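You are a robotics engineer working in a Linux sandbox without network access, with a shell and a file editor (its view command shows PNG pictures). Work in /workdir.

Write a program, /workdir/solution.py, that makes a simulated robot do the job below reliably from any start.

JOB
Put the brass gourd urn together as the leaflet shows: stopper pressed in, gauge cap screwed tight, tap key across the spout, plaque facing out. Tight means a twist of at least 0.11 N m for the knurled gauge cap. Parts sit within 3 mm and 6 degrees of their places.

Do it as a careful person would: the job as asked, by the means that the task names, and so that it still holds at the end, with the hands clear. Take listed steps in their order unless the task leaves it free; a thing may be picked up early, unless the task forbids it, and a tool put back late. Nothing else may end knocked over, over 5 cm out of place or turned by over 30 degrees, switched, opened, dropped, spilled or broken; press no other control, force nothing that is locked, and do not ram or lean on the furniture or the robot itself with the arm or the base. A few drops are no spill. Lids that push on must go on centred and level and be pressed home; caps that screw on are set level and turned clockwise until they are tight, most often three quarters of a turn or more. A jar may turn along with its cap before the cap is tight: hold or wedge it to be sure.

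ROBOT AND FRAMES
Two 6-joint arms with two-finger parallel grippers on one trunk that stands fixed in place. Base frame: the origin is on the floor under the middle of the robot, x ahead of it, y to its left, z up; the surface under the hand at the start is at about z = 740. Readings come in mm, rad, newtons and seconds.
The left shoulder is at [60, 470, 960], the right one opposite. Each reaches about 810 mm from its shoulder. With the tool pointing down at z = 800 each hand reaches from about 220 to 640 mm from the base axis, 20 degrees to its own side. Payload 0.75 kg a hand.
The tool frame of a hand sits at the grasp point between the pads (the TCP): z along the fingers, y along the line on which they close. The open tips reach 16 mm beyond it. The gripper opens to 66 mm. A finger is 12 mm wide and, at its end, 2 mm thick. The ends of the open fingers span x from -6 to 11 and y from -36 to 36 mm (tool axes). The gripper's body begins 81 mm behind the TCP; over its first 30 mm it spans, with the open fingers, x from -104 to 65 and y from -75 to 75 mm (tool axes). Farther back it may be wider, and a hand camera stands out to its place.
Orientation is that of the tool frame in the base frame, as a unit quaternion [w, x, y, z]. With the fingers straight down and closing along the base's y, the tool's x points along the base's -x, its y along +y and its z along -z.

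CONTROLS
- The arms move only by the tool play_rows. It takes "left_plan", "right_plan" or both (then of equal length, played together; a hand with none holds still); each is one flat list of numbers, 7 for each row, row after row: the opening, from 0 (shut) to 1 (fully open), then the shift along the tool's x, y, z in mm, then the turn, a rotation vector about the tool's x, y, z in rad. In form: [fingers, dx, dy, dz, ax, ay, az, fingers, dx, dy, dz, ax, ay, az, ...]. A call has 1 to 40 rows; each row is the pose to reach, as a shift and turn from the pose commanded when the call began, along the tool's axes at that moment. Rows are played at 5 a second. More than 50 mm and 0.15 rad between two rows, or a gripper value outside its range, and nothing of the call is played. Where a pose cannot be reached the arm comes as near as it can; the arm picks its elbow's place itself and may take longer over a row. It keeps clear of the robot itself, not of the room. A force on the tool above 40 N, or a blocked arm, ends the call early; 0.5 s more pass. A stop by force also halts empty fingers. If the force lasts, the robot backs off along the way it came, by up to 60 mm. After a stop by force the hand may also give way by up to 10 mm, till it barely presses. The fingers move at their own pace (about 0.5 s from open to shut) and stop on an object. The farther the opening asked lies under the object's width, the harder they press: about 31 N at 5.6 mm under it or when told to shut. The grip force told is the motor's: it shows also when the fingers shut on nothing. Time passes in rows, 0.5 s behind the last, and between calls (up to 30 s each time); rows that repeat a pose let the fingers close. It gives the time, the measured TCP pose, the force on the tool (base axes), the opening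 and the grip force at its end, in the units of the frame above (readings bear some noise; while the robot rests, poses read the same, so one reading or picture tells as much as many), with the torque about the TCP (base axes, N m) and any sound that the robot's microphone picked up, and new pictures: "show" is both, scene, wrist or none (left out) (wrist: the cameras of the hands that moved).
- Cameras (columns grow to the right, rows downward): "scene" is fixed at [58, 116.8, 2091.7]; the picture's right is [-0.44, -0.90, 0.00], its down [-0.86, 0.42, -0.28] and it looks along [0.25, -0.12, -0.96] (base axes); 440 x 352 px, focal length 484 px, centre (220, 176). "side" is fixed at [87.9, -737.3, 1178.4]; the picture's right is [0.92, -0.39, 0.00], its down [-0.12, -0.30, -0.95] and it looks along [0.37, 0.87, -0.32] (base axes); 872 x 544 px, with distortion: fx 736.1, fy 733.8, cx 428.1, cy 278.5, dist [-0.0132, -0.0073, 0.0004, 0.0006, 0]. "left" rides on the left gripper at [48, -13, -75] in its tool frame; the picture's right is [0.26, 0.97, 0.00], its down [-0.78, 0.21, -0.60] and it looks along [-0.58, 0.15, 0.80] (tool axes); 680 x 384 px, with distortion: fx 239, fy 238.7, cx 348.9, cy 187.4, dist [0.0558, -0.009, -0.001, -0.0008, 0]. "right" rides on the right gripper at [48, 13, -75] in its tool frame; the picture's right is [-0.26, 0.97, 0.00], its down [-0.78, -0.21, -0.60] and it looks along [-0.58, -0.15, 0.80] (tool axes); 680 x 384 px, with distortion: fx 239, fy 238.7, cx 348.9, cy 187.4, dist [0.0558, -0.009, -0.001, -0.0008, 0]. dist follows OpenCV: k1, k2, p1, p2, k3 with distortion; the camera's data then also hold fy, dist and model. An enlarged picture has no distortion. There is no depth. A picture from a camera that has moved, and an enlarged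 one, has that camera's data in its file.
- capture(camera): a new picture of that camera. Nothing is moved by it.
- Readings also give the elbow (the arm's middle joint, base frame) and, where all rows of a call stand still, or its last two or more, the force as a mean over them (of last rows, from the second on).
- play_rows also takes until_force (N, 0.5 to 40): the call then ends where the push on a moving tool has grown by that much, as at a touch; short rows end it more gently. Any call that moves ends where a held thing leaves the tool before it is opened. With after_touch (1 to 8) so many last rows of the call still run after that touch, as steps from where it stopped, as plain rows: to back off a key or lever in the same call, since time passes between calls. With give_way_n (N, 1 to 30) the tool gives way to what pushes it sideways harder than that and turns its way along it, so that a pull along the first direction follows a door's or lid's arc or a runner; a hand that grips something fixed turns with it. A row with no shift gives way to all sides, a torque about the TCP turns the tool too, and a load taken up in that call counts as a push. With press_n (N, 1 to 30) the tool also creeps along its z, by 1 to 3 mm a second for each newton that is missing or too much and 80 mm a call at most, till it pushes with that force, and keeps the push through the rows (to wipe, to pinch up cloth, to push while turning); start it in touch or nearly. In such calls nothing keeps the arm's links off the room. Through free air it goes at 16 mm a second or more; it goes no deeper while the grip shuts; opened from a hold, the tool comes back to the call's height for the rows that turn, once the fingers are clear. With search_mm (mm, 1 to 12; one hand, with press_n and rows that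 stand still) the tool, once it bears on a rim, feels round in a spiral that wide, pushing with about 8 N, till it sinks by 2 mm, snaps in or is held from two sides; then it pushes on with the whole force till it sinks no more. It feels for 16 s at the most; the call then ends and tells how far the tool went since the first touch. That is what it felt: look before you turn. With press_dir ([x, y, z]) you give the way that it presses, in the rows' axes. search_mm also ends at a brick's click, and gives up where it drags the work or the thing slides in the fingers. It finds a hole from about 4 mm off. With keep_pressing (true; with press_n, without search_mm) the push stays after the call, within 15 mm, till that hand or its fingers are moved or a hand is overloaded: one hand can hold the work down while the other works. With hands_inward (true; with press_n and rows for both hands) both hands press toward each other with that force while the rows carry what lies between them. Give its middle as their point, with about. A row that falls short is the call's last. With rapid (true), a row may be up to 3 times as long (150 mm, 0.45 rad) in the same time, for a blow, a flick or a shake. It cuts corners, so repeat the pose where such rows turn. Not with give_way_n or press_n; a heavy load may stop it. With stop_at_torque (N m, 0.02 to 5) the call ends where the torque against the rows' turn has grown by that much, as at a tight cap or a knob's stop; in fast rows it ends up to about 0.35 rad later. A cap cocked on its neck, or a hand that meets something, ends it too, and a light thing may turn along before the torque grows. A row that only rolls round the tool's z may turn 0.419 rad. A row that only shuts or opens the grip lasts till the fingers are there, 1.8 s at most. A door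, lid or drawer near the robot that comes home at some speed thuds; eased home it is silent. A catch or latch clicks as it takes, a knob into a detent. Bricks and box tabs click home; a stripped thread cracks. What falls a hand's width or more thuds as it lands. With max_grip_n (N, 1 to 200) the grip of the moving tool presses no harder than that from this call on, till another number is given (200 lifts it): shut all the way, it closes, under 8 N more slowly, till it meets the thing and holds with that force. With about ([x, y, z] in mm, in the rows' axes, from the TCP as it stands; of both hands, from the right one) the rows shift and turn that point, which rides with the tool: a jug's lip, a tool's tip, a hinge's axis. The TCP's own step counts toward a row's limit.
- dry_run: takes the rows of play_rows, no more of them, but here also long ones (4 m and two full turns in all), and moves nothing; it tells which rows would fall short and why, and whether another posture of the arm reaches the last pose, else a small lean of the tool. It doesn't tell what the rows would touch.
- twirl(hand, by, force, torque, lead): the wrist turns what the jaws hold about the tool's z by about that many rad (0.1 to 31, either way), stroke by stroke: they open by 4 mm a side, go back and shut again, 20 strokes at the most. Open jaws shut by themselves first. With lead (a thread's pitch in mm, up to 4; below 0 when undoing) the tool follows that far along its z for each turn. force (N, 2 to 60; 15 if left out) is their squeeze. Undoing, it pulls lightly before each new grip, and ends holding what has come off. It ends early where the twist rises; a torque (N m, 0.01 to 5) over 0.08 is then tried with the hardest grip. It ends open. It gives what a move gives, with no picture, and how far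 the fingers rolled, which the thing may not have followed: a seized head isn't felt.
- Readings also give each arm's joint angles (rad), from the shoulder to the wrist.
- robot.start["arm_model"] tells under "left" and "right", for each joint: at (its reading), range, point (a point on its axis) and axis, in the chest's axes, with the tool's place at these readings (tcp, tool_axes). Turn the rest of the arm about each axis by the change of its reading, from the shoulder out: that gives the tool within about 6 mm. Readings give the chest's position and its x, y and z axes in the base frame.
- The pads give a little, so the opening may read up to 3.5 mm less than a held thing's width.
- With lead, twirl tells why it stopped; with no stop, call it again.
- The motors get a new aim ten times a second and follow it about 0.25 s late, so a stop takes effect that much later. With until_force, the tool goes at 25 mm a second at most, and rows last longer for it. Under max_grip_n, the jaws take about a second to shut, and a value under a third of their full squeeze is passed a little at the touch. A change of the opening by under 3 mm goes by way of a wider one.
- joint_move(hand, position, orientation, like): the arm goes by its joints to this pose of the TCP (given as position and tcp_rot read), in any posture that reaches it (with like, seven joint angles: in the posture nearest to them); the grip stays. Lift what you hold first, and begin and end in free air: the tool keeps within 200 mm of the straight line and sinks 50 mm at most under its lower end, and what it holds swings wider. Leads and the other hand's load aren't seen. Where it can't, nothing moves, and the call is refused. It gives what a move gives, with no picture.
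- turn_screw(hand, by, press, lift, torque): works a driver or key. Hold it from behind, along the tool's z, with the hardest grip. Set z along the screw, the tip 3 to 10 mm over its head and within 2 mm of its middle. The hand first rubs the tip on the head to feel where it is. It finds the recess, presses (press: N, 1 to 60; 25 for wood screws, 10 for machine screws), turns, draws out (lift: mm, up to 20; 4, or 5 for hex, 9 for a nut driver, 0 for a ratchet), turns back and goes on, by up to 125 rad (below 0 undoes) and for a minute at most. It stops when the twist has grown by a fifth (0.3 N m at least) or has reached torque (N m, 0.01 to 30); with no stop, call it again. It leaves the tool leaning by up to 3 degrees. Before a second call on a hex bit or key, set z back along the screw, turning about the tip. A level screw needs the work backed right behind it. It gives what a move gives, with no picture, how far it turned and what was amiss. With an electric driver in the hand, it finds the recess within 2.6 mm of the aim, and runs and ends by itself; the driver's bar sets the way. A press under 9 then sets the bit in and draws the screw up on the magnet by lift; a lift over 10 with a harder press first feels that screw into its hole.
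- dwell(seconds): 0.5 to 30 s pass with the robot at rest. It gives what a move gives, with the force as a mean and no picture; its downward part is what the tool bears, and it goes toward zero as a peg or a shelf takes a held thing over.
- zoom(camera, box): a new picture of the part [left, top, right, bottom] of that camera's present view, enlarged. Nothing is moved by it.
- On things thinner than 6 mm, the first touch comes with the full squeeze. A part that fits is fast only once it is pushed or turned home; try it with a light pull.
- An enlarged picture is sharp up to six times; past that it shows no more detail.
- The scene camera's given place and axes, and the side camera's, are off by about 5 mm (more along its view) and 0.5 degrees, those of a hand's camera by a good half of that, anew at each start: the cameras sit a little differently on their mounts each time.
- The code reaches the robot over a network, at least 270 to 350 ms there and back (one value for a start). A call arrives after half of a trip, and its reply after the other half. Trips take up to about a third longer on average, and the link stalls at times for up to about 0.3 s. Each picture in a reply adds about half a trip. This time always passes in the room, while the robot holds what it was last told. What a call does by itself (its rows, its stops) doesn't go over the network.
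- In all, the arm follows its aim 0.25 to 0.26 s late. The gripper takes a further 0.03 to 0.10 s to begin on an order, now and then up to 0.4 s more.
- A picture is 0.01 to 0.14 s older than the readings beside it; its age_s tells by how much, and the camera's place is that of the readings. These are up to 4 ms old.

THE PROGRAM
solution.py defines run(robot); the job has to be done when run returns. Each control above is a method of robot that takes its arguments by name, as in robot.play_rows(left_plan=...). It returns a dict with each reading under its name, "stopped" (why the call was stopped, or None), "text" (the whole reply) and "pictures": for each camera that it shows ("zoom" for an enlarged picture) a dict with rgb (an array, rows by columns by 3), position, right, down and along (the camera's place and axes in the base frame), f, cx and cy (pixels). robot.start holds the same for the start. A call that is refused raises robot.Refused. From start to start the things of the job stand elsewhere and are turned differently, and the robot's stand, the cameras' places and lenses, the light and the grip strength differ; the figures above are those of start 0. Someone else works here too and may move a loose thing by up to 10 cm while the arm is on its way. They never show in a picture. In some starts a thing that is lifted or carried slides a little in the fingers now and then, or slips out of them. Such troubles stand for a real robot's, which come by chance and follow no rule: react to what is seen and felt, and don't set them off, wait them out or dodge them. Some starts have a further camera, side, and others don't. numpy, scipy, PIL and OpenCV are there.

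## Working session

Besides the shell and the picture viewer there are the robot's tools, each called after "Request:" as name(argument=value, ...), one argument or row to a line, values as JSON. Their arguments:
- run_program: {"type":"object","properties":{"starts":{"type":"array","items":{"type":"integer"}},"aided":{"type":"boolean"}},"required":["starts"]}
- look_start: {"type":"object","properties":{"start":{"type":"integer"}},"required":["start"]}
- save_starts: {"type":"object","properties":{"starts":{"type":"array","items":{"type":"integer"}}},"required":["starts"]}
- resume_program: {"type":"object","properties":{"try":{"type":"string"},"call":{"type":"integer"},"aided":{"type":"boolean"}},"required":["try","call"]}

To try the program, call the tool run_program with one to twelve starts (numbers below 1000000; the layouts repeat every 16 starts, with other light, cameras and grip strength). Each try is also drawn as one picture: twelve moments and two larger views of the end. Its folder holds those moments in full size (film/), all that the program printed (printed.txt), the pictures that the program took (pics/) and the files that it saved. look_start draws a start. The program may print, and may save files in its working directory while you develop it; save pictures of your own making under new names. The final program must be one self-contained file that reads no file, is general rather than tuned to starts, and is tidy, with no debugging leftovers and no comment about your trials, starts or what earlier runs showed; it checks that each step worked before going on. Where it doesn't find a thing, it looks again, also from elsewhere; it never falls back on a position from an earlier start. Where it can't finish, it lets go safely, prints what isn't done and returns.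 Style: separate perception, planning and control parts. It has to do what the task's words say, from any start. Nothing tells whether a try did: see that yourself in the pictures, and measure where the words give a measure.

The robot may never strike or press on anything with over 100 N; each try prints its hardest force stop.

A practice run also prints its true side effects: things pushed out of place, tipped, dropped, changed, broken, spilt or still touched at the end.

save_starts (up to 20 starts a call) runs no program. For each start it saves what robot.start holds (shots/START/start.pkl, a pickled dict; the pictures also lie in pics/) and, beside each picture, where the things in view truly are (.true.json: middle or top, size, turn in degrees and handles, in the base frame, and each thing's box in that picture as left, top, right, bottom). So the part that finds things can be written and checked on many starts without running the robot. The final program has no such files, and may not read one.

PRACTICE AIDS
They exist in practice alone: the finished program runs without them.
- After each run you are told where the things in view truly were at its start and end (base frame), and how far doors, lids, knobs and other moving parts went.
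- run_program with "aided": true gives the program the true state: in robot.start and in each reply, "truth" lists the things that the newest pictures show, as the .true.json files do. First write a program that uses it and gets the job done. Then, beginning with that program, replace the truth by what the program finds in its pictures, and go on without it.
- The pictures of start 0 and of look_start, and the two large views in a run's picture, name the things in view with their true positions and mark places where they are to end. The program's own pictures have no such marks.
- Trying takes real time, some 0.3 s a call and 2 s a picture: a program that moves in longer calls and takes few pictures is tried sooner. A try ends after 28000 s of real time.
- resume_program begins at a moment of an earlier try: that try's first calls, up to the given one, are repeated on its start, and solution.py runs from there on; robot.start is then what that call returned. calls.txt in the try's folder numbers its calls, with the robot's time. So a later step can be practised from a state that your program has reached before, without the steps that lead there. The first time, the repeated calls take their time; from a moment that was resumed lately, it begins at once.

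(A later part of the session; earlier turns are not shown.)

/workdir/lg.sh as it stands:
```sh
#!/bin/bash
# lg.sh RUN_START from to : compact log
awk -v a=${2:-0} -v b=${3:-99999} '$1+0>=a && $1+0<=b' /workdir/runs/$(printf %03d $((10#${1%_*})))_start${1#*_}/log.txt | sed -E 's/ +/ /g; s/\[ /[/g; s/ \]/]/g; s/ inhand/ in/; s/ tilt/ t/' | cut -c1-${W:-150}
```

View /tmp/m1.png

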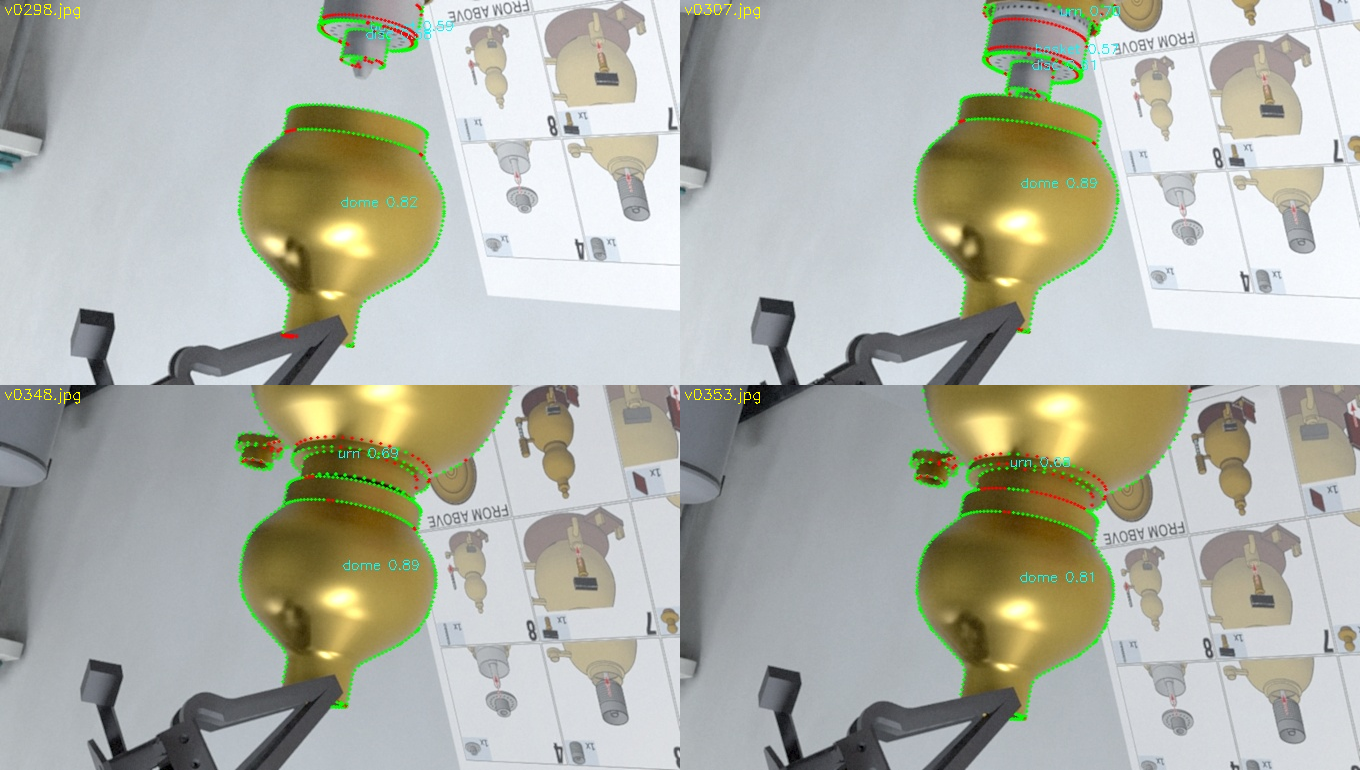

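View /tmp/m.png

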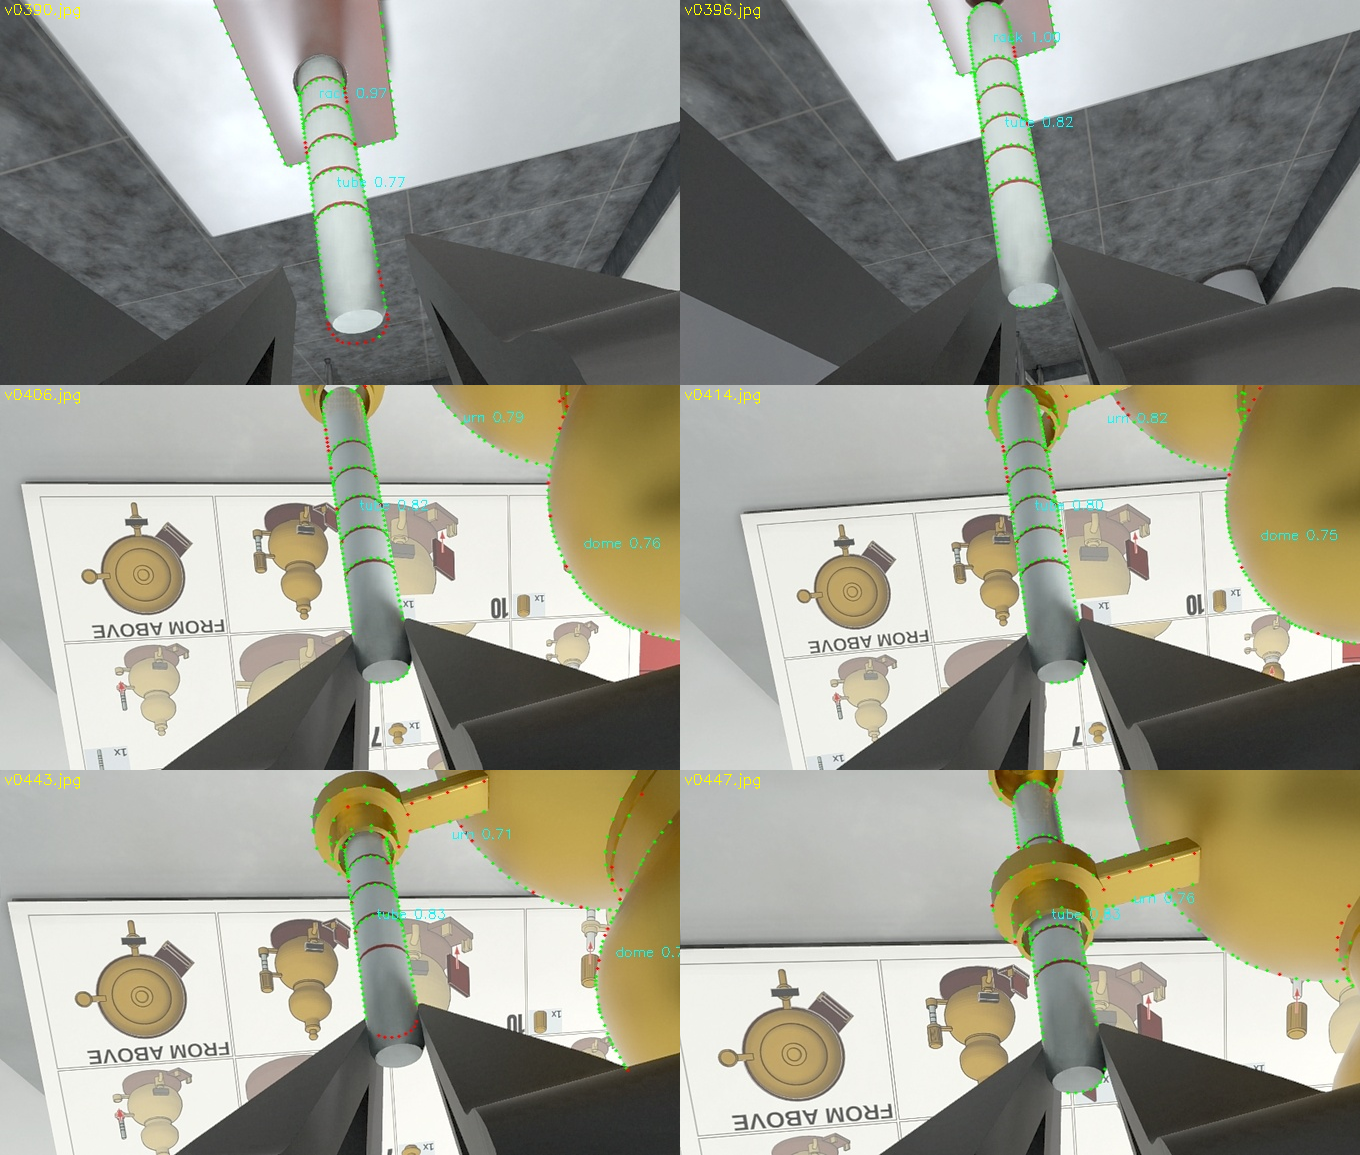

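```bash
cd /workdir && ls runs/029_start2/pics | sed -n '1,6p;60,64p'; ls runs/029_start2/pics | wc -l; du -sh runs/029_start2 runs; cat runs/029_start2/pics/$(ls runs/029_start2/pics | grep json | sed -n 40p); df -h /workdir | tail -1; free -g | head -2; ./lg.sh 29_2 235 298 | grep -v "^ *[0-9]* look"
```

```text
000_left.json
000_left.png
000_right.json
000_right.png
000_scene.json
000_scene.png
083_zoom.png
088_zoom.json
088_zoom.png
092_zoom.json
092_zoom.png
300
123M	runs/029_start2
863M	runs
{"position": [447.4, 104.9, 996.7], "right": [0.79, 0.6062, -0.0912], "down": [0.3151, -0.2741, 0.9086], "along": [0.5258, -0.7466, -0.4076], "f": 594.9, "cx": 240.9, "cy": 454.0, "age_s": 0.053}/dev/vda        252G  2.6G   79G   4% /
               total        used        free      shared  buff/cache   available
Mem:               3           0           3           0           0           3
 238 OTHER urn- dome.89 basket.70 disc.83 dH0.6/0.1 seat[-0.4 -0.9 62.9][-0.2 0.4] in[1.4 -0.4 0.4] t44/-1 w38.3
 247 OTHER urn.76 dome.91 basket.61 dH0.3/0.2 seat[-0.2 -0.5 52.4][-0.1 0.8] in[1.4 -0.4 0.4] t44/-1 w38.3
 247 lowered -1.6
 253 OTHER urn.75 dome.92 dH0.1/0.0 seat[-0.8 0.2 26.1][-0.1 0.6] in[1.4 -0.4 0.4] t44/-1 w38.3
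 257 OTHER urn.74 dome.91 dH0.1/0.0 seat[-1.7 -1.2 18.7][-0.3 0.6] in[1.4 -0.4 0.4] t44/-1 w38.3
 257 lowered 1.7
 259 OTHER urn.74 dome.92 dH0.1/0.0 seat[-1.9 -1.5 18.8][-0.4 0.6] in[1.4 -0.4 0.4] t44/-1 w38.3
 266 settle [-1.3 -0.5 -2.5]
 268 OTHER urn.75 dome.91 dH0.1/0.0 seat[-0.9 0.3 18.1][0.1 -0.2] in[1.4 -0.4 0.4] t44/-1 w38.3
 274 settle [1. 0.3 1.9]
 276 OTHER urn.70 dome.89 dH0.1/0.0 seat[0.1 -1.6 13.5][0.2 0.1] in[1.4 -0.4 0.4] t44/-1 w38.3
 283 OTHER urn.74 dome.91 dH0.1/0.0 seat[-0.4 -0.6 15.4][0.3 -0.2] in[1.4 -0.4 0.4] t44/-1 w38.3
 291 OTHER urn.73 dome.87 dH0.1/0.0 seat[-0.8 -0.6 7.7][0.4 -0.5] in[1.4 -0.4 0.4] t44/-1 w38.3
 291 lowered 0.7
 295 OTHER urn.71 dome.85 dH0.1/0.0 seat[-1.8 -0.1 1.][0.4 0.] in[1.5 -0.4 0.5] t46/-1 w38.3
 295 lowered 1.0
 295 release right urn 
 298 saved 9
 298 mount stopper
 298 pick stopper left q0.97 t32 turn0
```

```bash
cd /workdir && ls && wc -l src/*.py dev/*.py
```

```text
build.py
dev
lg.sh
m.py
mont.py
pics
res.sh
runs
shots
show.py
solution.py
src
start0
summ.py
   304 src/a_geometry.py
   181 src/b_models.py
    72 src/c_kinematics.py
   167 src/d_belief.py
   220 src/e_vision.py
   231 src/f_eyes.py
   286 src/g_planning.py
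   149 src/h_control.py
   249 src/i_handling.py
    70 src/j_job.py
    25 dev/dv.py
    11 dev/f2.py
    16 dev/f3.py
    34 dev/f4.py
    26 dev/f5.py
    55 dev/feas.py
    43 dev/fit_finger.py
    52 dev/fit_parts.py
    44 dev/fit_urn.py
    39 dev/fit_urn2.py
    24 dev/fric.py
    75 dev/kin0.py
    98 dev/mfit.py
     9 dev/mos.py
     9 dev/plot.py
    15 dev/rect.py
    88 dev/rig.py
    16 dev/servo_an.py
    17 dev/servo_an2.py
    12 dev/show.py
  1947 dev/sol.py
    68 dev/t_base.py
    23 dev/t_collect.py
    13 dev/t_inside.py
    21 dev/t_modes.py
    15 dev/t_press.py
    16 dev/t_probe.py
     3 dev/t_res.py
     3 dev/t_run.py
    24 dev/t_screw.py
    68 dev/t_servo.py
    22 dev/t_servo2.py
    18 dev/t_turn.py
    24 dev/tp1.py
    18 dev/tp2.py
     6 dev/truth.py
     8 dev/tv1.py
    36 dev/tv2.py
  4970 total
```

```bash
cd /workdir && cat src/a_geometry.py src/b_models.py src/c_kinematics.py
```

```text
"""Assembles the brass gourd urn with two arms, guided by their cameras."""
import copy
import itertools
from dataclasses import dataclass, replace
from functools import cached_property, partial

import cv2
import numpy as np
from scipy.spatial import ConvexHull, cKDTree

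# ======================================================================
# Geometry: poses are 4 x 4 matrices, lengths mm, angles rad
# ======================================================================

UP = np.array([0.0, 0.0, 1.0])
DEG = np.pi / 180


def unit(v):
    v = np.asarray(v, float)
    return v / np.maximum(np.linalg.norm(v, axis=-1, keepdims=True), 1e-12)


def rot(vector):
    return cv2.Rodrigues(np.asarray(vector, float))[0]


def rot_vector(R):
    w = 0.5 * np.array([R[2, 1] - R[1, 2], R[0, 2] - R[2, 0], R[1, 0] - R[0, 1]])
    sine, cosine = np.linalg.norm(w), 0.5 * (np.trace(R) - 1)
    if cosine < -0.99:
        return cv2.Rodrigues(np.ascontiguousarray(R))[0].ravel()
    return w if sine < 1e-9 else w * np.arctan2(sine, cosine) / sine


def rot_x(a):
    c, s = np.cos(a), np.sin(a)
    return np.array([[1, 0, 0], [0, c, -s], [0, s, c]])


def rot_y(a):
    c, s = np.cos(a), np.sin(a)
    return np.array([[c, 0, s], [0, 1, 0], [-s, 0, c]])


def rot_z(a):
    c, s = np.cos(a), np.sin(a)
    return np.array([[c, -s, 0], [s, c, 0], [0, 0, 1]])


def pose(R=None, p=(0, 0, 0)):
    T = np.eye(4)
    if R is not None:
        T[:3, :3] = R
    T[:3, 3] = p
    return T


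def shift(x, y, z):
    return pose(None, (x, y, z))


def inverse(T):
    return pose(T[:3, :3].T, -T[:3, :3].T @ T[:3, 3])


def apply(T, points):
    return np.asarray(points, float) @ T[:3, :3].T + T[:3, 3]


def from_six(v):
    return pose(rot(v[3:]), v[:3])


def to_six(T):
    return np.concatenate([T[:3, 3], rot_vector(T[:3, :3])])


def adjoint(T):
    """Turns a small move in the pose's own axes into a twist of its parent's frame."""
    A = np.zeros((6, 6))
    A[:3, :3] = A[3:, 3:] = T[:3, :3]
    A[:3, 3:] = np.cross(T[:3, 3], T[:3, :3].T).T
    return A


def spin(angle):
    return pose(rot_z(angle))


def raised(T, height):
    return shift(0, 0, height) @ T


def between(A, B, part):
    return pose(A[:3, :3] @ rot(part * rot_vector(A[:3, :3].T @ B[:3, :3])), A[:3, 3] + part * (B - A)[:3, 3])


def wrap(angle, period=2 * np.pi):
    return (angle + period / 2) % period - period / 2


def heading(T):
    return np.arctan2(T[1, 0], T[0, 0])


def lean(T):
    """Angle between a pose's z axis and the vertical."""
    return np.arccos(np.clip(T[2, 2], -1, 1))


def spread(counts):
    """For items with these sample counts: each sample's item and its fraction along it."""
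    item = np.repeat(np.arange(len(counts)), counts)
    first = np.repeat(np.cumsum(counts) - counts, counts)
    return item, (np.arange(len(item)) - first + 0.5) / counts[item]


class Lathe:
    """Solid of revolution. The profile (r, z) runs counter-clockwise; `soft` vertices draw
    no crease, `marks` are vertices that carry a printed line."""

    def __init__(self, profile, frame=None, paint="brass", soft=(), marks=()):
        self.frame = np.eye(4) if frame is None else frame
        self.paint = paint
        self.start = np.array(profile, float)
        self.run = np.roll(self.start, -1, 0) - self.start
        self.length = np.linalg.norm(self.run, axis=1)
        self.normal = np.column_stack([self.run[:, 1], -self.run[:, 0]]) / self.length[:, None]
        before = np.roll(self.normal, 1, 0)
        self.turn = np.arctan2(before[:, 0] * self.normal[:, 1] - before[:, 1] * self.normal[:, 0],
                               np.sum(before * self.normal, 1))
        self.bisector = unit(before + self.normal)
        self.crease = np.abs(self.turn) > 55 * DEG
        self.crease[list(soft)] = False
        self.crease[list(marks)] = True
        low, high = self.start[:, 1].min(), self.start[:, 1].max()
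        self.centre = apply(self.frame, (0, 0, (low + high) / 2))
        self.radius = np.hypot(self.start[:, 0], self.start[:, 1] - (low + high) / 2).max()
        self.corner = np.array([0, low - 30])
        cells = np.round(2 * (self.start - self.corner)).astype(np.int32)
        inside = cv2.fillPoly(np.zeros(cells.max(0)[::-1] + 60, np.uint8), [cells], 1)
        self.field = (cv2.distanceTransform(1 - inside, cv2.DIST_L2, 0) - cv2.distanceTransform(inside, cv2.DIST_L2, 0)
                      + inside) / 2

    def moved(self, T):
        twin = copy.copy(self)
        twin.frame, twin.centre = T @ self.frame, apply(T, self.centre)
        return twin

    def distance(self, points):
        p = apply(inverse(self.frame), points)
        cell = 2 * (np.column_stack([np.hypot(p[:, 0], p[:, 1]), p[:, 2]]) - self.corner)
        held = np.clip(cell, 0, np.array(self.field.shape[::-1]) - 1)
        column, row = np.round(held).astype(int).T
        return self.field[row, column] + 0.4 * np.linalg.norm(cell - held, axis=1)

    def surface(self, step):
        """Points and outward normals all over the solid."""
        index, along = spread(np.ceil(self.length / step).astype(int))
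        r = self.start[index, 0] + self.run[index, 0] * along
        ring, part = spread(np.ceil(2 * np.pi * r / step).astype(int))
        where = index[ring], along[ring], 2 * np.pi * part
        return self.place(*where), self.directions(*where)[1]

    def place(self, index, along, azimuth):
        r, z = (self.start[index] + self.run[index] * along[:, None]).T
        return apply(self.frame, np.column_stack([r * np.cos(azimuth), r * np.sin(azimuth), z]))

    def pick(self, eye, step):
        """Chooses samples on the creases and the outline as seen from `eye`."""
        eye = apply(inverse(self.frame), eye)
        distance, bearing = np.hypot(eye[0], eye[1]), np.arctan2(eye[1], eye[0])
        (r, z), (nr, nz) = self.start.T, self.normal.T
        level = nr * r + nz * (z - eye[2])
        ring, part = spread(np.where(r > 0, np.maximum(2 * np.pi * r / step, 8), 0).astype(int))
        across = distance * np.cos(2 * np.pi * part)
        front, front_before = nr[ring] * across > level[ring], nr[ring - 1] * across > level[ring - 1]
        rim = (front != front_before) & (self.turn[ring] > 0)
        keep = rim | (front & front_before & self.crease[ring])
        grazed = (nr > 1e-3) & (np.abs(level) < nr * distance)
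        side, along = spread(np.where(grazed, np.round(self.length / step), 0).astype(int))
        offset = np.arccos(np.clip(level[side] / (nr[side] * distance), -1, 1))
        where = (np.concatenate([ring[keep], side, side]),
                 np.concatenate([np.zeros(keep.sum()), along, along]),
                 bearing + np.concatenate([2 * np.pi * part[keep], offset, -offset]))
        return where, np.concatenate([rim[keep], np.ones(2 * len(side), bool)])

    def directions(self, index, along, azimuth):
        """Tangents and outward normals of the samples."""
        c, s, on_ring = np.cos(azimuth), np.sin(azimuth), (along == 0)[:, None]
        dr, dz = (self.run[index] / self.length[index, None]).T
        nr, nz = np.where(on_ring, self.bisector[index], self.normal[index]).T
        tangent = np.where(on_ring, np.column_stack([-s, c, 0 * c]), np.column_stack([dr * c, dr * s, dz]))
        return tangent @ self.frame[:3, :3].T, np.column_stack([nr * c, nr * s, nz]) @ self.frame[:3, :3].T

    def first_hit(self, eye, points):
        """Where each ray from the eye (0) through its point (1) first meets the solid."""
        back = inverse(self.frame)
        eye = apply(back, eye)
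        ray = apply(back, points) - eye
        (r, z), (nr, nz) = self.start.T, self.normal.T
        level, dz = nr * r + nz * (z - eye[2]), ray[:, 2:]
        a = nr ** 2 * np.sum(ray[:, :2] ** 2, 1)[:, None] - (nz * dz) ** 2
        b = nr ** 2 * (ray[:, :2] @ eye[:2])[:, None] + level * nz * dz
        c = nr ** 2 * (eye[:2] @ eye[:2]) - level ** 2
        square = np.where(np.abs(nr) < 1e-6, 0, b * b - a * c)
        best = np.full(len(ray), np.inf)
        for sign in (-1, 1):
            t = (-b + sign * np.sqrt(np.abs(square))) / np.where(np.abs(a) < 1e-12, 1e-12, a)
            hit_r = np.hypot(eye[0] + t * ray[:, :1], eye[1] + t * ray[:, 1:2]) - r
            hit_z = eye[2] + t * dz - z
            along = (hit_r * self.run[:, 0] + hit_z * self.run[:, 1]) / self.length ** 2
            good = (square >= 0) & (t > 0) & (along >= 0) & (along <= 1) & (np.abs(hit_r * nr + hit_z * nz) < 0.01)
            best = np.minimum(best, np.where(good, t, np.inf).min(1))
        return best


class Block:
    """Convex solid, the hull of the given corners."""

    def __init__(self, corners, frame=None, paint="brass"):
        self.corners = np.array(corners, float) if frame is None else apply(frame, corners)
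        self.paint = paint
        hull = ConvexHull(self.corners)
        self.planes, self.faces = hull.equations, self.corners[hull.simplices]
        self.sides = np.unique(self.planes.round(6), axis=0)
        edges = [(*np.delete(hull.simplices[f], k), f, g)
                 for f, row in enumerate(hull.neighbors) for k, g in enumerate(row)
                 if f < g and self.planes[f, :3] @ self.planes[g, :3] < 0.9999]
        self.a, self.b, self.f, self.g = np.array(edges).T
        self.length = np.linalg.norm(self.corners[self.a] - self.corners[self.b], axis=1)
        self.crease = np.sum(self.planes[self.f, :3] * self.planes[self.g, :3], 1) < 0.5
        self.centre = (self.corners.min(0) + self.corners.max(0)) / 2
        self.radius = np.linalg.norm(self.corners - self.centre, axis=1).max()

    def moved(self, T):
        return Block(self.corners, T, self.paint)

    def distance(self, points):
        return (points @ self.sides[:, :3].T + self.sides[:, 3]).max(1)

    def surface(self, step):
        points, normals = [], []
        for face, plane in zip(self.faces, self.planes):
            n = int(np.linalg.norm(face - np.roll(face, 1, 0), axis=1).max() / step * 1.5) + 1
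            mix = np.array([(i, j, n - i - j) for i in range(n + 1) for j in range(n + 1 - i)]) / n
            points.append(mix @ face)
            normals.append(np.tile(plane[:3], (len(mix), 1)))
        points, normals = np.vstack([self.corners] + points), np.vstack([unit(self.corners - self.centre)] + normals)
        _, first = np.unique(np.floor(points / step), axis=0, return_index=True)
        return points[first], normals[first]

    def place(self, index, along):
        return self.corners[self.a[index]] * (1 - along[:, None]) + self.corners[self.b[index]] * along[:, None]

    def pick(self, eye, step):
        front = self.planes[:, :3] @ eye + self.planes[:, 3] > 0
        rim = front[self.f] != front[self.g]
        shown = (rim | (front[self.f] & self.crease)) & (self.length > 2)
        index, along = spread(np.where(shown, np.round(self.length / step), 0).astype(int))
        return (index, along), rim[index]

    def directions(self, index, along):
        return (unit(self.corners[self.b[index]] - self.corners[self.a[index]]),
                unit(self.planes[self.f[index], :3] + self.planes[self.g[index], :3]))

    def first_hit(self, eye, points):
        height = self.sides[:, :3] @ eye + self.sides[:, 3]
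        rate = (points - eye) @ self.sides[:, :3].T
        t = -height / np.where(np.abs(rate) < 1e-9, 1e-9, rate)
        enter, leave = np.where(rate < -1e-9, t, 0).max(1), np.where(rate >= -1e-9, t, np.inf).min(1)
        return np.where((enter < leave) & (enter > 0), enter, np.inf)


def box(xs, ys, zs, frame=None, paint="brass", rounded=0.0):
    corners = np.array(list(itertools.product(xs, ys, zs)), float)
    if rounded:
        out = np.sign(corners - corners.mean(0))
        ways = unit([w for w in itertools.product((0, 1), repeat=3) if any(w)])
        corners = np.concatenate([corners + rounded * out * (w - 1) for w in ways])
    return Block(corners, frame, paint)


def rod(start, end, radius):
    way = unit(np.subtract(end, start))
    side = unit(np.cross(way, UP if abs(way[2]) < 0.9 else (1, 0, 0)))
    ring = [radius * (np.cos(a) * side + np.sin(a) * np.cross(way, side)) for a in np.arange(6) * np.pi / 3]
    return Block([np.add(p, r) for p in (start, end) for r in ring], paint="dark")


def first_hits(solids, eye, points):
    """Per ray from the eye through a point: the nearest hit (1 is the point) and the solid's number."""
    ray = points - eye
    way = unit(ray)
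    best, which = np.full(len(points), np.inf), np.full(len(points), -1)
    for number, solid in enumerate(solids):
        to_centre = solid.centre - eye
        near = np.flatnonzero(to_centre @ to_centre - (way @ to_centre) ** 2 < solid.radius ** 2)
        if len(near):
            t = solid.first_hit(eye, points[near])
            closer = t < best[near]
            best[near[closer]], which[near[closer]] = t[closer], number
    return best, which
# ======================================================================
# Models: the shapes of the kit, its surroundings and the grippers
# ======================================================================

TABLE_Z = 740.0
TAP_R, GAUGE_R, HOLDER_R, HOLDER_BEARING = 98.5, 96.5, 100.2, -135 * DEG


class Shape:
    """A rigid group of solids. Its origin is the middle of its foot, with z up."""

    def __init__(self, solids, round_=False, step=5.0):
        self.solids, self.round = solids, round_
        self.cloud = np.vstack([s.surface(step)[0] for s in solids])
        self.low, self.high = self.cloud.min(0), self.cloud.max(0)
        self.centre = (self.low + self.high) / 2
        self.radius = np.linalg.norm(self.cloud - self.centre, axis=1).max()

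    def shows(self, points, rim):
        """Which of its edge samples are true enough to be matched."""
        return np.ones(len(points), bool)

    def distance(self, points, cap):
        """Signed distances of the points from the shape, as far as they are under `cap`."""
        best = np.full(len(points), float(cap))
        near = np.flatnonzero(np.maximum(self.low - points, points - self.high).max(1) < cap)
        for solid in self.solids if len(near) else ():
            close = near[np.linalg.norm(points[near] - solid.centre, axis=1) < solid.radius + cap]
            best[close] = np.minimum(best[close], solid.distance(points[close]))
        return best


def urn_shape():
    belly = [(0, 17), (41, 17), (41, 24), (46.4, 28), (51.6, 32), (56.6, 36), (63.2, 44), (67.2, 52), (70, 60),
             (71.9, 70), (71.5, 80), (69, 90), (65.2, 100), (60.8, 108), (54.2, 116), (46.3, 122), (38.2, 128),
             (34, 131), (28, 131), (28, 30), (0, 30)]
    tap, gauge, holder = shift(0, -TAP_R, 0), shift(GAUGE_R, 0, 0), spin(HOLDER_BEARING)
    pipe = pose(rot_x(np.pi / 2), (0, 0, 52.4))
    solids = [
        Lathe([(0, 0), (76, 0), (76, 15.9), (73.8, 18.1), (0, 18.1)], paint="wood"),
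        Lathe(belly, soft=(1, 17, 18, 19)),
        Lathe([(28.6, 130.7), (36.1, 130.7), (36.1, 136), (30.1, 136), (30.1, 148), (28.6, 148)], soft=(0,)),
        Lathe([(0, 39.9), (12.4, 39.9), (12.4, 65.5), (8.9, 65.5), (7.5, 62.5), (7.5, 41), (0, 41)], tap,
              soft=(5,), marks=(3,)),
        Lathe([(0, 55), (5.4, 55), (5.4, 87), (0, 87)], pipe, soft=(1, 2)),
        Lathe([(0, 110), (4.9, 110), (4.9, 121), (0, 121)], pipe, soft=(1, 2)),
        Lathe([(0, 37.3), (4.9, 37.3), (4.9, 45.4), (0, 45.4)], shift(0, -128.1, 0), soft=(2,)),
        Lathe([(6.8, 103.8), (13.5, 103.8), (13.5, 109.8), (9.2, 109.8), (9.2, 117.9), (7.7, 117.9), (6.8, 116)],
              gauge, marks=(5,)),
        Lathe([(0, 44.5), (10.6, 44.5), (10.6, 59.5), (8.8, 59.5), (7, 56.5), (7, 47), (0, 47)], gauge,
              soft=(5,), marks=(3,)),
        box((55, 84), (-4.3, 4.3), (103.8, 108.9)),
        box((50, 87), (-4.3, 4.3), (48, 52.1)),
        box((60, 109.2), (-29, 29), (3.4, 10.9), holder, "wood")]
    for side in (1, -1):
        solids.append(box((93.6, 106.9), (26.4 * side, 29 * side), (10.9, 27.2), holder))
        for x, inward in ((93.6, 1), (106.9, -1)):
            lip = ((0, 10.9), (3, 10.9), (3, 20), (1, 27.2), (0, 27.2))
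            solids.append(Block([(x + inward * t, side * y, z) for t, z in lip for y in (22.1, 26.4)], holder))
    return Shape(solids, step=8)


def turned(*profiles):
    return Shape([Lathe(profile, paint=paint, **rest) for profile, paint, rest in profiles], round_=True)


def leaflet_shape():
    board = pose(rot_y(30 * DEG))
    return Shape([box((0, 2), (-210, 210), (0, 305), board, "pale")], step=25)


SHAPES = {
    "urn": urn_shape(),
    "rack": Shape([box((-25, 125), (-18, 18), (0, 21.7), paint="wood")], step=8),
    "stand": Shape([box((-19.5, 19.5), (-16, 16), (0, 4), paint="wood")]
                   + [box((7.4 * a, 19.5 * a), (3.6 * b, 16 * b), (4, 13.7), paint="wood")
                      for a in (1, -1) for b in (1, -1)]),
    "leaflet": leaflet_shape(),
    "stem": turned(([(0, 0), (21.5, 0), (23, 2), (23, 5), (6.5, 15), (5, 17.5), (5, 81.8), (11, 81.8), (11, 84.8),
                     (5, 84.8), (5, 160.5), (2, 165), (0, 165)], "steel", dict(soft=(4, 5, 6, 9)))),
    "basket": turned(([(5.7, 0), (22.4, 0), (24.95, 3.5), (24.95, 37.9), (24.95, 55), (23.3, 55), (23.3, 3),
                       (7.15, 3), (7.15, 50), (5.65, 50)], "steel", dict(marks=(3,)))),
    "disc": turned(([(5.7, 0), (24.95, 0), (24.95, 3), (11, 3), (11, 17), (5.7, 17)], "steel", {})),
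    "dome": turned(([(31, 0), (35.1, 0), (35.1, 12), (38.4, 16), (41.7, 20), (45.6, 25), (48.3, 31), (49.3, 37),
                     (49.2, 44), (47.9, 52), (44.5, 60), (37.6, 68), (27.1, 76), (19.3, 82), (16.5, 87),
                     (16.5, 104), (14.7, 104), (14, 100), (14, 80), (31, 55)], "brass", dict(marks=(2,)))),
    "stopper": turned(([(0, 0), (11, 0), (15, 10), (0, 10)], "dark", dict(soft=(2,))),
                      ([(0, 10), (17.9, 10), (17.9, 13.6), (13, 15.8), (8, 17.5), (8, 27.7), (10.3, 31.3),
                        (10.3, 33.4), (8, 37.5), (0, 39)], "brass", dict(soft=range(3, 9), marks=(2,)))),
    "cap": turned(([(9.3, 0), (13.55, 0), (13.55, 34.9), (10.8, 36.8), (0, 37), (0, 30), (9.3, 30)],
                   "brass", dict(marks=(2,)))),
    "key": Shape([Lathe([(0, 0), (5.5, 0), (6.9, 2), (6.9, 24.6), (9, 24.7), (5, 27.8), (5, 33), (0, 33)],
                        soft=(3, 5, 6)),
                  box((-20.1, 20.1), (-6, 6), (31.8, 46.8), paint="dark", rounded=3.0)]),
    "tube": turned(([(0, 0), (5, 0), (6, 2)] + [(6, 22.5 + 10 * k) for k in range(5)] + [(6, 88), (5, 90), (0, 90)],
                    "pale", dict(marks=range(3, 8), soft=(9,)))),
    "plaque": Shape([box((-24.8, 24.8), (-3, 3), (0, 43.7), paint="red")]),
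}


FULL_OPENING = 66.0
PAD = np.array([3.0, 0.0, 8.0])     # where a part is held, in the tool's axes
ANY_WAY = tuple(np.arange(36) * 10 * DEG)


@dataclass(frozen=True)
class Grip:
    height: float               # of the held point, on the part's axis
    width: float
    bearings: tuple = ANY_WAY   # ways the tool may point, in the part's axes; all leave the part looking alike

    @property
    def opening(self):
        return min(self.width + 16, FULL_OPENING)


@dataclass(frozen=True)
class Mouth:
    """A place where a part has to find its way in or over something."""
    height: float               # of the part above its seat
    guide: str = "urn"          # the thing whose top it is centred on
    snug: bool = True           # from here on the part is led, and the hand only follows


@dataclass(frozen=True)
class Part:
    name: str
    seat: np.ndarray            # its finished pose, in the urn's axes
    mouths: tuple
    grips: tuple
    mass: float
    leans: tuple = (0.0,)       # tilts about its x axis with which it still goes in
    proud: float = 0.0          # how high above the seat it rests before it is pressed or screwed home


PARTS = {part.name: part for part in (      # in the leaflet's order
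    Part("stem", shift(0, 0, 30), (Mouth(118, snug=False), Mouth(7)), (Grip(150, 10),), 0.05),
    Part("basket", shift(0, 0, 115), (Mouth(80, "stem", False), Mouth(33)), (Grip(49, 50),), 0.04),
    Part("disc", shift(0, 0, 170), (Mouth(25, "basket"),), (Grip(15, 22),), 0.03),
    Part("dome", shift(0, 0, 136), (Mouth(59, snug=False), Mouth(12)), (Grip(99, 33),), 0.15),
    Part("stopper", shift(0, 0, 230), (Mouth(10, "dome"),), (Grip(33.5, 20),), 0.03, proud=2),
    Part("key", shift(0, -TAP_R, 43.8), (Mouth(21.7),),
         (Grip(42, 12, (0, np.pi)), Grip(43, 40, (np.pi / 2, -np.pi / 2))), 0.03),
    Part("tube", shift(GAUGE_R, 0, 50), (Mouth(68),), (Grip(83, 12),), 0.02),
    Part("cap", shift(GAUGE_R, 0, 110), (Mouth(30, "tube", False), Mouth(8)), (Grip(28, 27),), 0.03, proud=4.3),
    Part("plaque", spin(HOLDER_BEARING) @ shift(HOLDER_R, 0, 10.9) @ spin(np.pi / 2), (Mouth(16.3),),
         tuple(Grip(36, 50 if k % 2 else 6, (k * np.pi / 2,)) for k in range(4)), 0.02,
         leans=(0.0, 2 * DEG, 4 * DEG)))}
NECK_GRIP = Grip(148, 60)


class Jaws(Shape):
    """Both fingers' wedges and knuckles. Only their outer outline is true enough to be matched."""

    def __init__(self, opening):
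        super().__init__([solid.moved(shift(0, side * opening / 2, 0)) for side in (1, -1)
                          for solid in finger_solids(side)[:2]], step=20)

    def shows(self, points, rim):
        return rim & ((points[:, 2] > -33) | ((points[:, 2] < -36) & (points[:, 0] > 19.5)))


def finger_solids(side):
    """One finger of a shut gripper: the wedge, the knuckle and the carriage."""
    sections = ((16, (-1.6, 8.5), (-0.4, 0.4)), (-35, (-19.2, 18.7), (4.3, 22.8)))
    return [Block([(x, side * y, z) for z, xs, ys in sections for x in xs for y in ys], paint="dark"),
            Lathe([(0, 6), (8.3, 6), (8.3, 25.5), (0, 25.5)], pose(rot_x(-side * np.pi / 2), (18.6, 0, -48.7)), "dark"),
            box((-24, 19), (5 * side, 26 * side), (-72, -38), paint="dark")]


FINGERS = {side: Shape(finger_solids(side), step=6) for side in (1, -1)}
FINGERTIPS = {side: Shape([Block([(x, side * y, z) for z, xs, ys in ((16, (-1.6, 8.5), (0, 1.5)),
                                                                     (-4, (-8.5, 12.5), (1.4, 9.2)))
                                  for x in xs for y in ys])], step=2.5) for side in (1, -1)}
PALM = [Shape([solid], step=10) for solid in (
    box((-27, 27), (-76, 76), (-102, -73), paint="dark"),
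    box((-45, 28), (-26, 26), (-150, -102), paint="dark"),
    box((-28, 28), (-32, 32), (-222, -150), paint="dark"),
    Block([(x, y, z) for x, z in ((-118, -118), (-104, -86), (-70, -106), (-78, -138), (-45, -138), (-45, -118))
           for y in (-25, 25)], paint="dark"))]
LENS = {side: Shape([box((44, 66), (side, -27 * side), (-97, -72), paint="dark")], step=8) for side in (1, -1)}
# ======================================================================
# Kinematics of one arm
# ======================================================================

UPPER_ARM, FOREARM, HAND_LENGTH = np.array([60.0, 0, 300]), 300.0, 199.7
TOOL_AXES = np.array([[0, 0, 1.0], [0, 1, 0], [-1, 0, 0]])
LOW_LIMIT = np.array([-2.9, -1.7, 0.15, -2.9, 0.22, -2.95])
HIGH_LIMIT = np.array([2.9, 1.17, 2.9, 2.9, 1.8, 2.95])


def tool_pose(point, bearing, tilt, flipped=False):
    """The tool with its pads at `point`, leaning by `tilt` from straight down toward `bearing`.
    The jaws close level; the camera is on the lower side unless flipped."""
    R = rot_z(bearing) @ rot_y(np.pi / 2 - tilt) @ TOOL_AXES @ rot_z(np.pi * flipped)
    return pose(R, point) @ shift(*-PAD)


class Kinematics:
    def __init__(self, shoulder):
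        self.shoulder = np.asarray(shoulder, float)

    def chain(self, q):
        """The tool's pose, and each joint's axis and place."""
        base = rot_z(q[0])
        elbow = self.shoulder + base @ rot_y(q[1]) @ UPPER_ARM
        forearm = base @ rot_y(q[1] + q[2] - np.pi / 2)
        wrist = elbow + FOREARM * forearm[:, 0]
        hand = forearm @ rot_x(q[3]) @ rot_y(q[4])
        axes = np.array([UP, base[:, 1], base[:, 1], forearm[:, 0], hand[:, 1], hand[:, 0]])
        places = np.array([self.shoulder, self.shoulder, elbow, wrist, wrist, wrist])
        return pose(hand @ rot_x(q[5]) @ TOOL_AXES, wrist + HAND_LENGTH * hand[:, 0]), axes, places

    def tool(self, q):
        return self.chain(q)[0]

    def twists(self, q):
        """6 x 6: the twist that each joint gives."""
        _, axes, places = self.chain(q)
        return np.vstack([np.cross(places, axes).T, axes.T])

    def refine(self, q, T, sigma):
        """Corrects rounded joint readings by a reading T of the tool's pose, good to `sigma`."""
        here = self.tool(q)
        J = adjoint(inverse(here)) @ self.twists(q) / sigma[:, None]
        return q + np.linalg.solve(J.T @ J + np.eye(6) / 1e-3 ** 2, J.T @ (to_six(inverse(here) @ T) / sigma))

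    def weight_torques(self, q, load=0.0):
        """The torque (N m) with which gravity turns each joint."""
        T, axes, places = self.chain(q)
        masses = ((0.8, 2, 0.3 * places[1] + 0.7 * places[2]), (0.75, 4, 0.5 * (places[2] + places[3])),
                  (0.7, 6, apply(T, (-10, 0, -130))), (load, 6, T[:3, 3]))
        torques = np.zeros(6)
        for mass, joints, centre in masses:
            torques[:joints] -= 9.81e-3 * mass * np.cross(axes, centre - places)[:joints, 2]
        return torques

    def solve(self, T, slack=0.0):
        """Joint angles for the pose, elbow up; None beyond the working range widened by `slack`."""
        hand = T[:3, :3] @ TOOL_AXES.T
        x, y, z = T[:3, 3] - HAND_LENGTH * hand[:, 0] - self.shoulder
        upper, out = np.linalg.norm(UPPER_ARM), np.hypot(x, y)
        span = np.hypot(out, z)
        if not 100 < span < upper + FOREARM - 0.5:
            return None
        slope = np.arctan2(out, z) - np.arccos((upper ** 2 + span ** 2 - FOREARM ** 2) / (2 * upper * span))
        pitch = np.arctan2(upper * np.cos(slope) - z, out - upper * np.sin(slope))
        waist, shoulder = np.arctan2(y, x), slope - np.arctan2(UPPER_ARM[0], UPPER_ARM[2])
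        M = (rot_z(waist) @ rot_y(pitch)).T @ hand
        q = np.array([waist, shoulder, pitch + np.pi / 2 - shoulder, np.arctan2(M[1, 0], -M[2, 0]),
                      np.arccos(np.clip(M[0, 0], -1, 1)), np.arctan2(M[0, 1], M[0, 2])])
        strained = span > upper + FOREARM - 18 + 100 * slack
        return None if strained or np.any(q < LOW_LIMIT - slack) or np.any(q > HIGH_LIMIT + slack) else q
```

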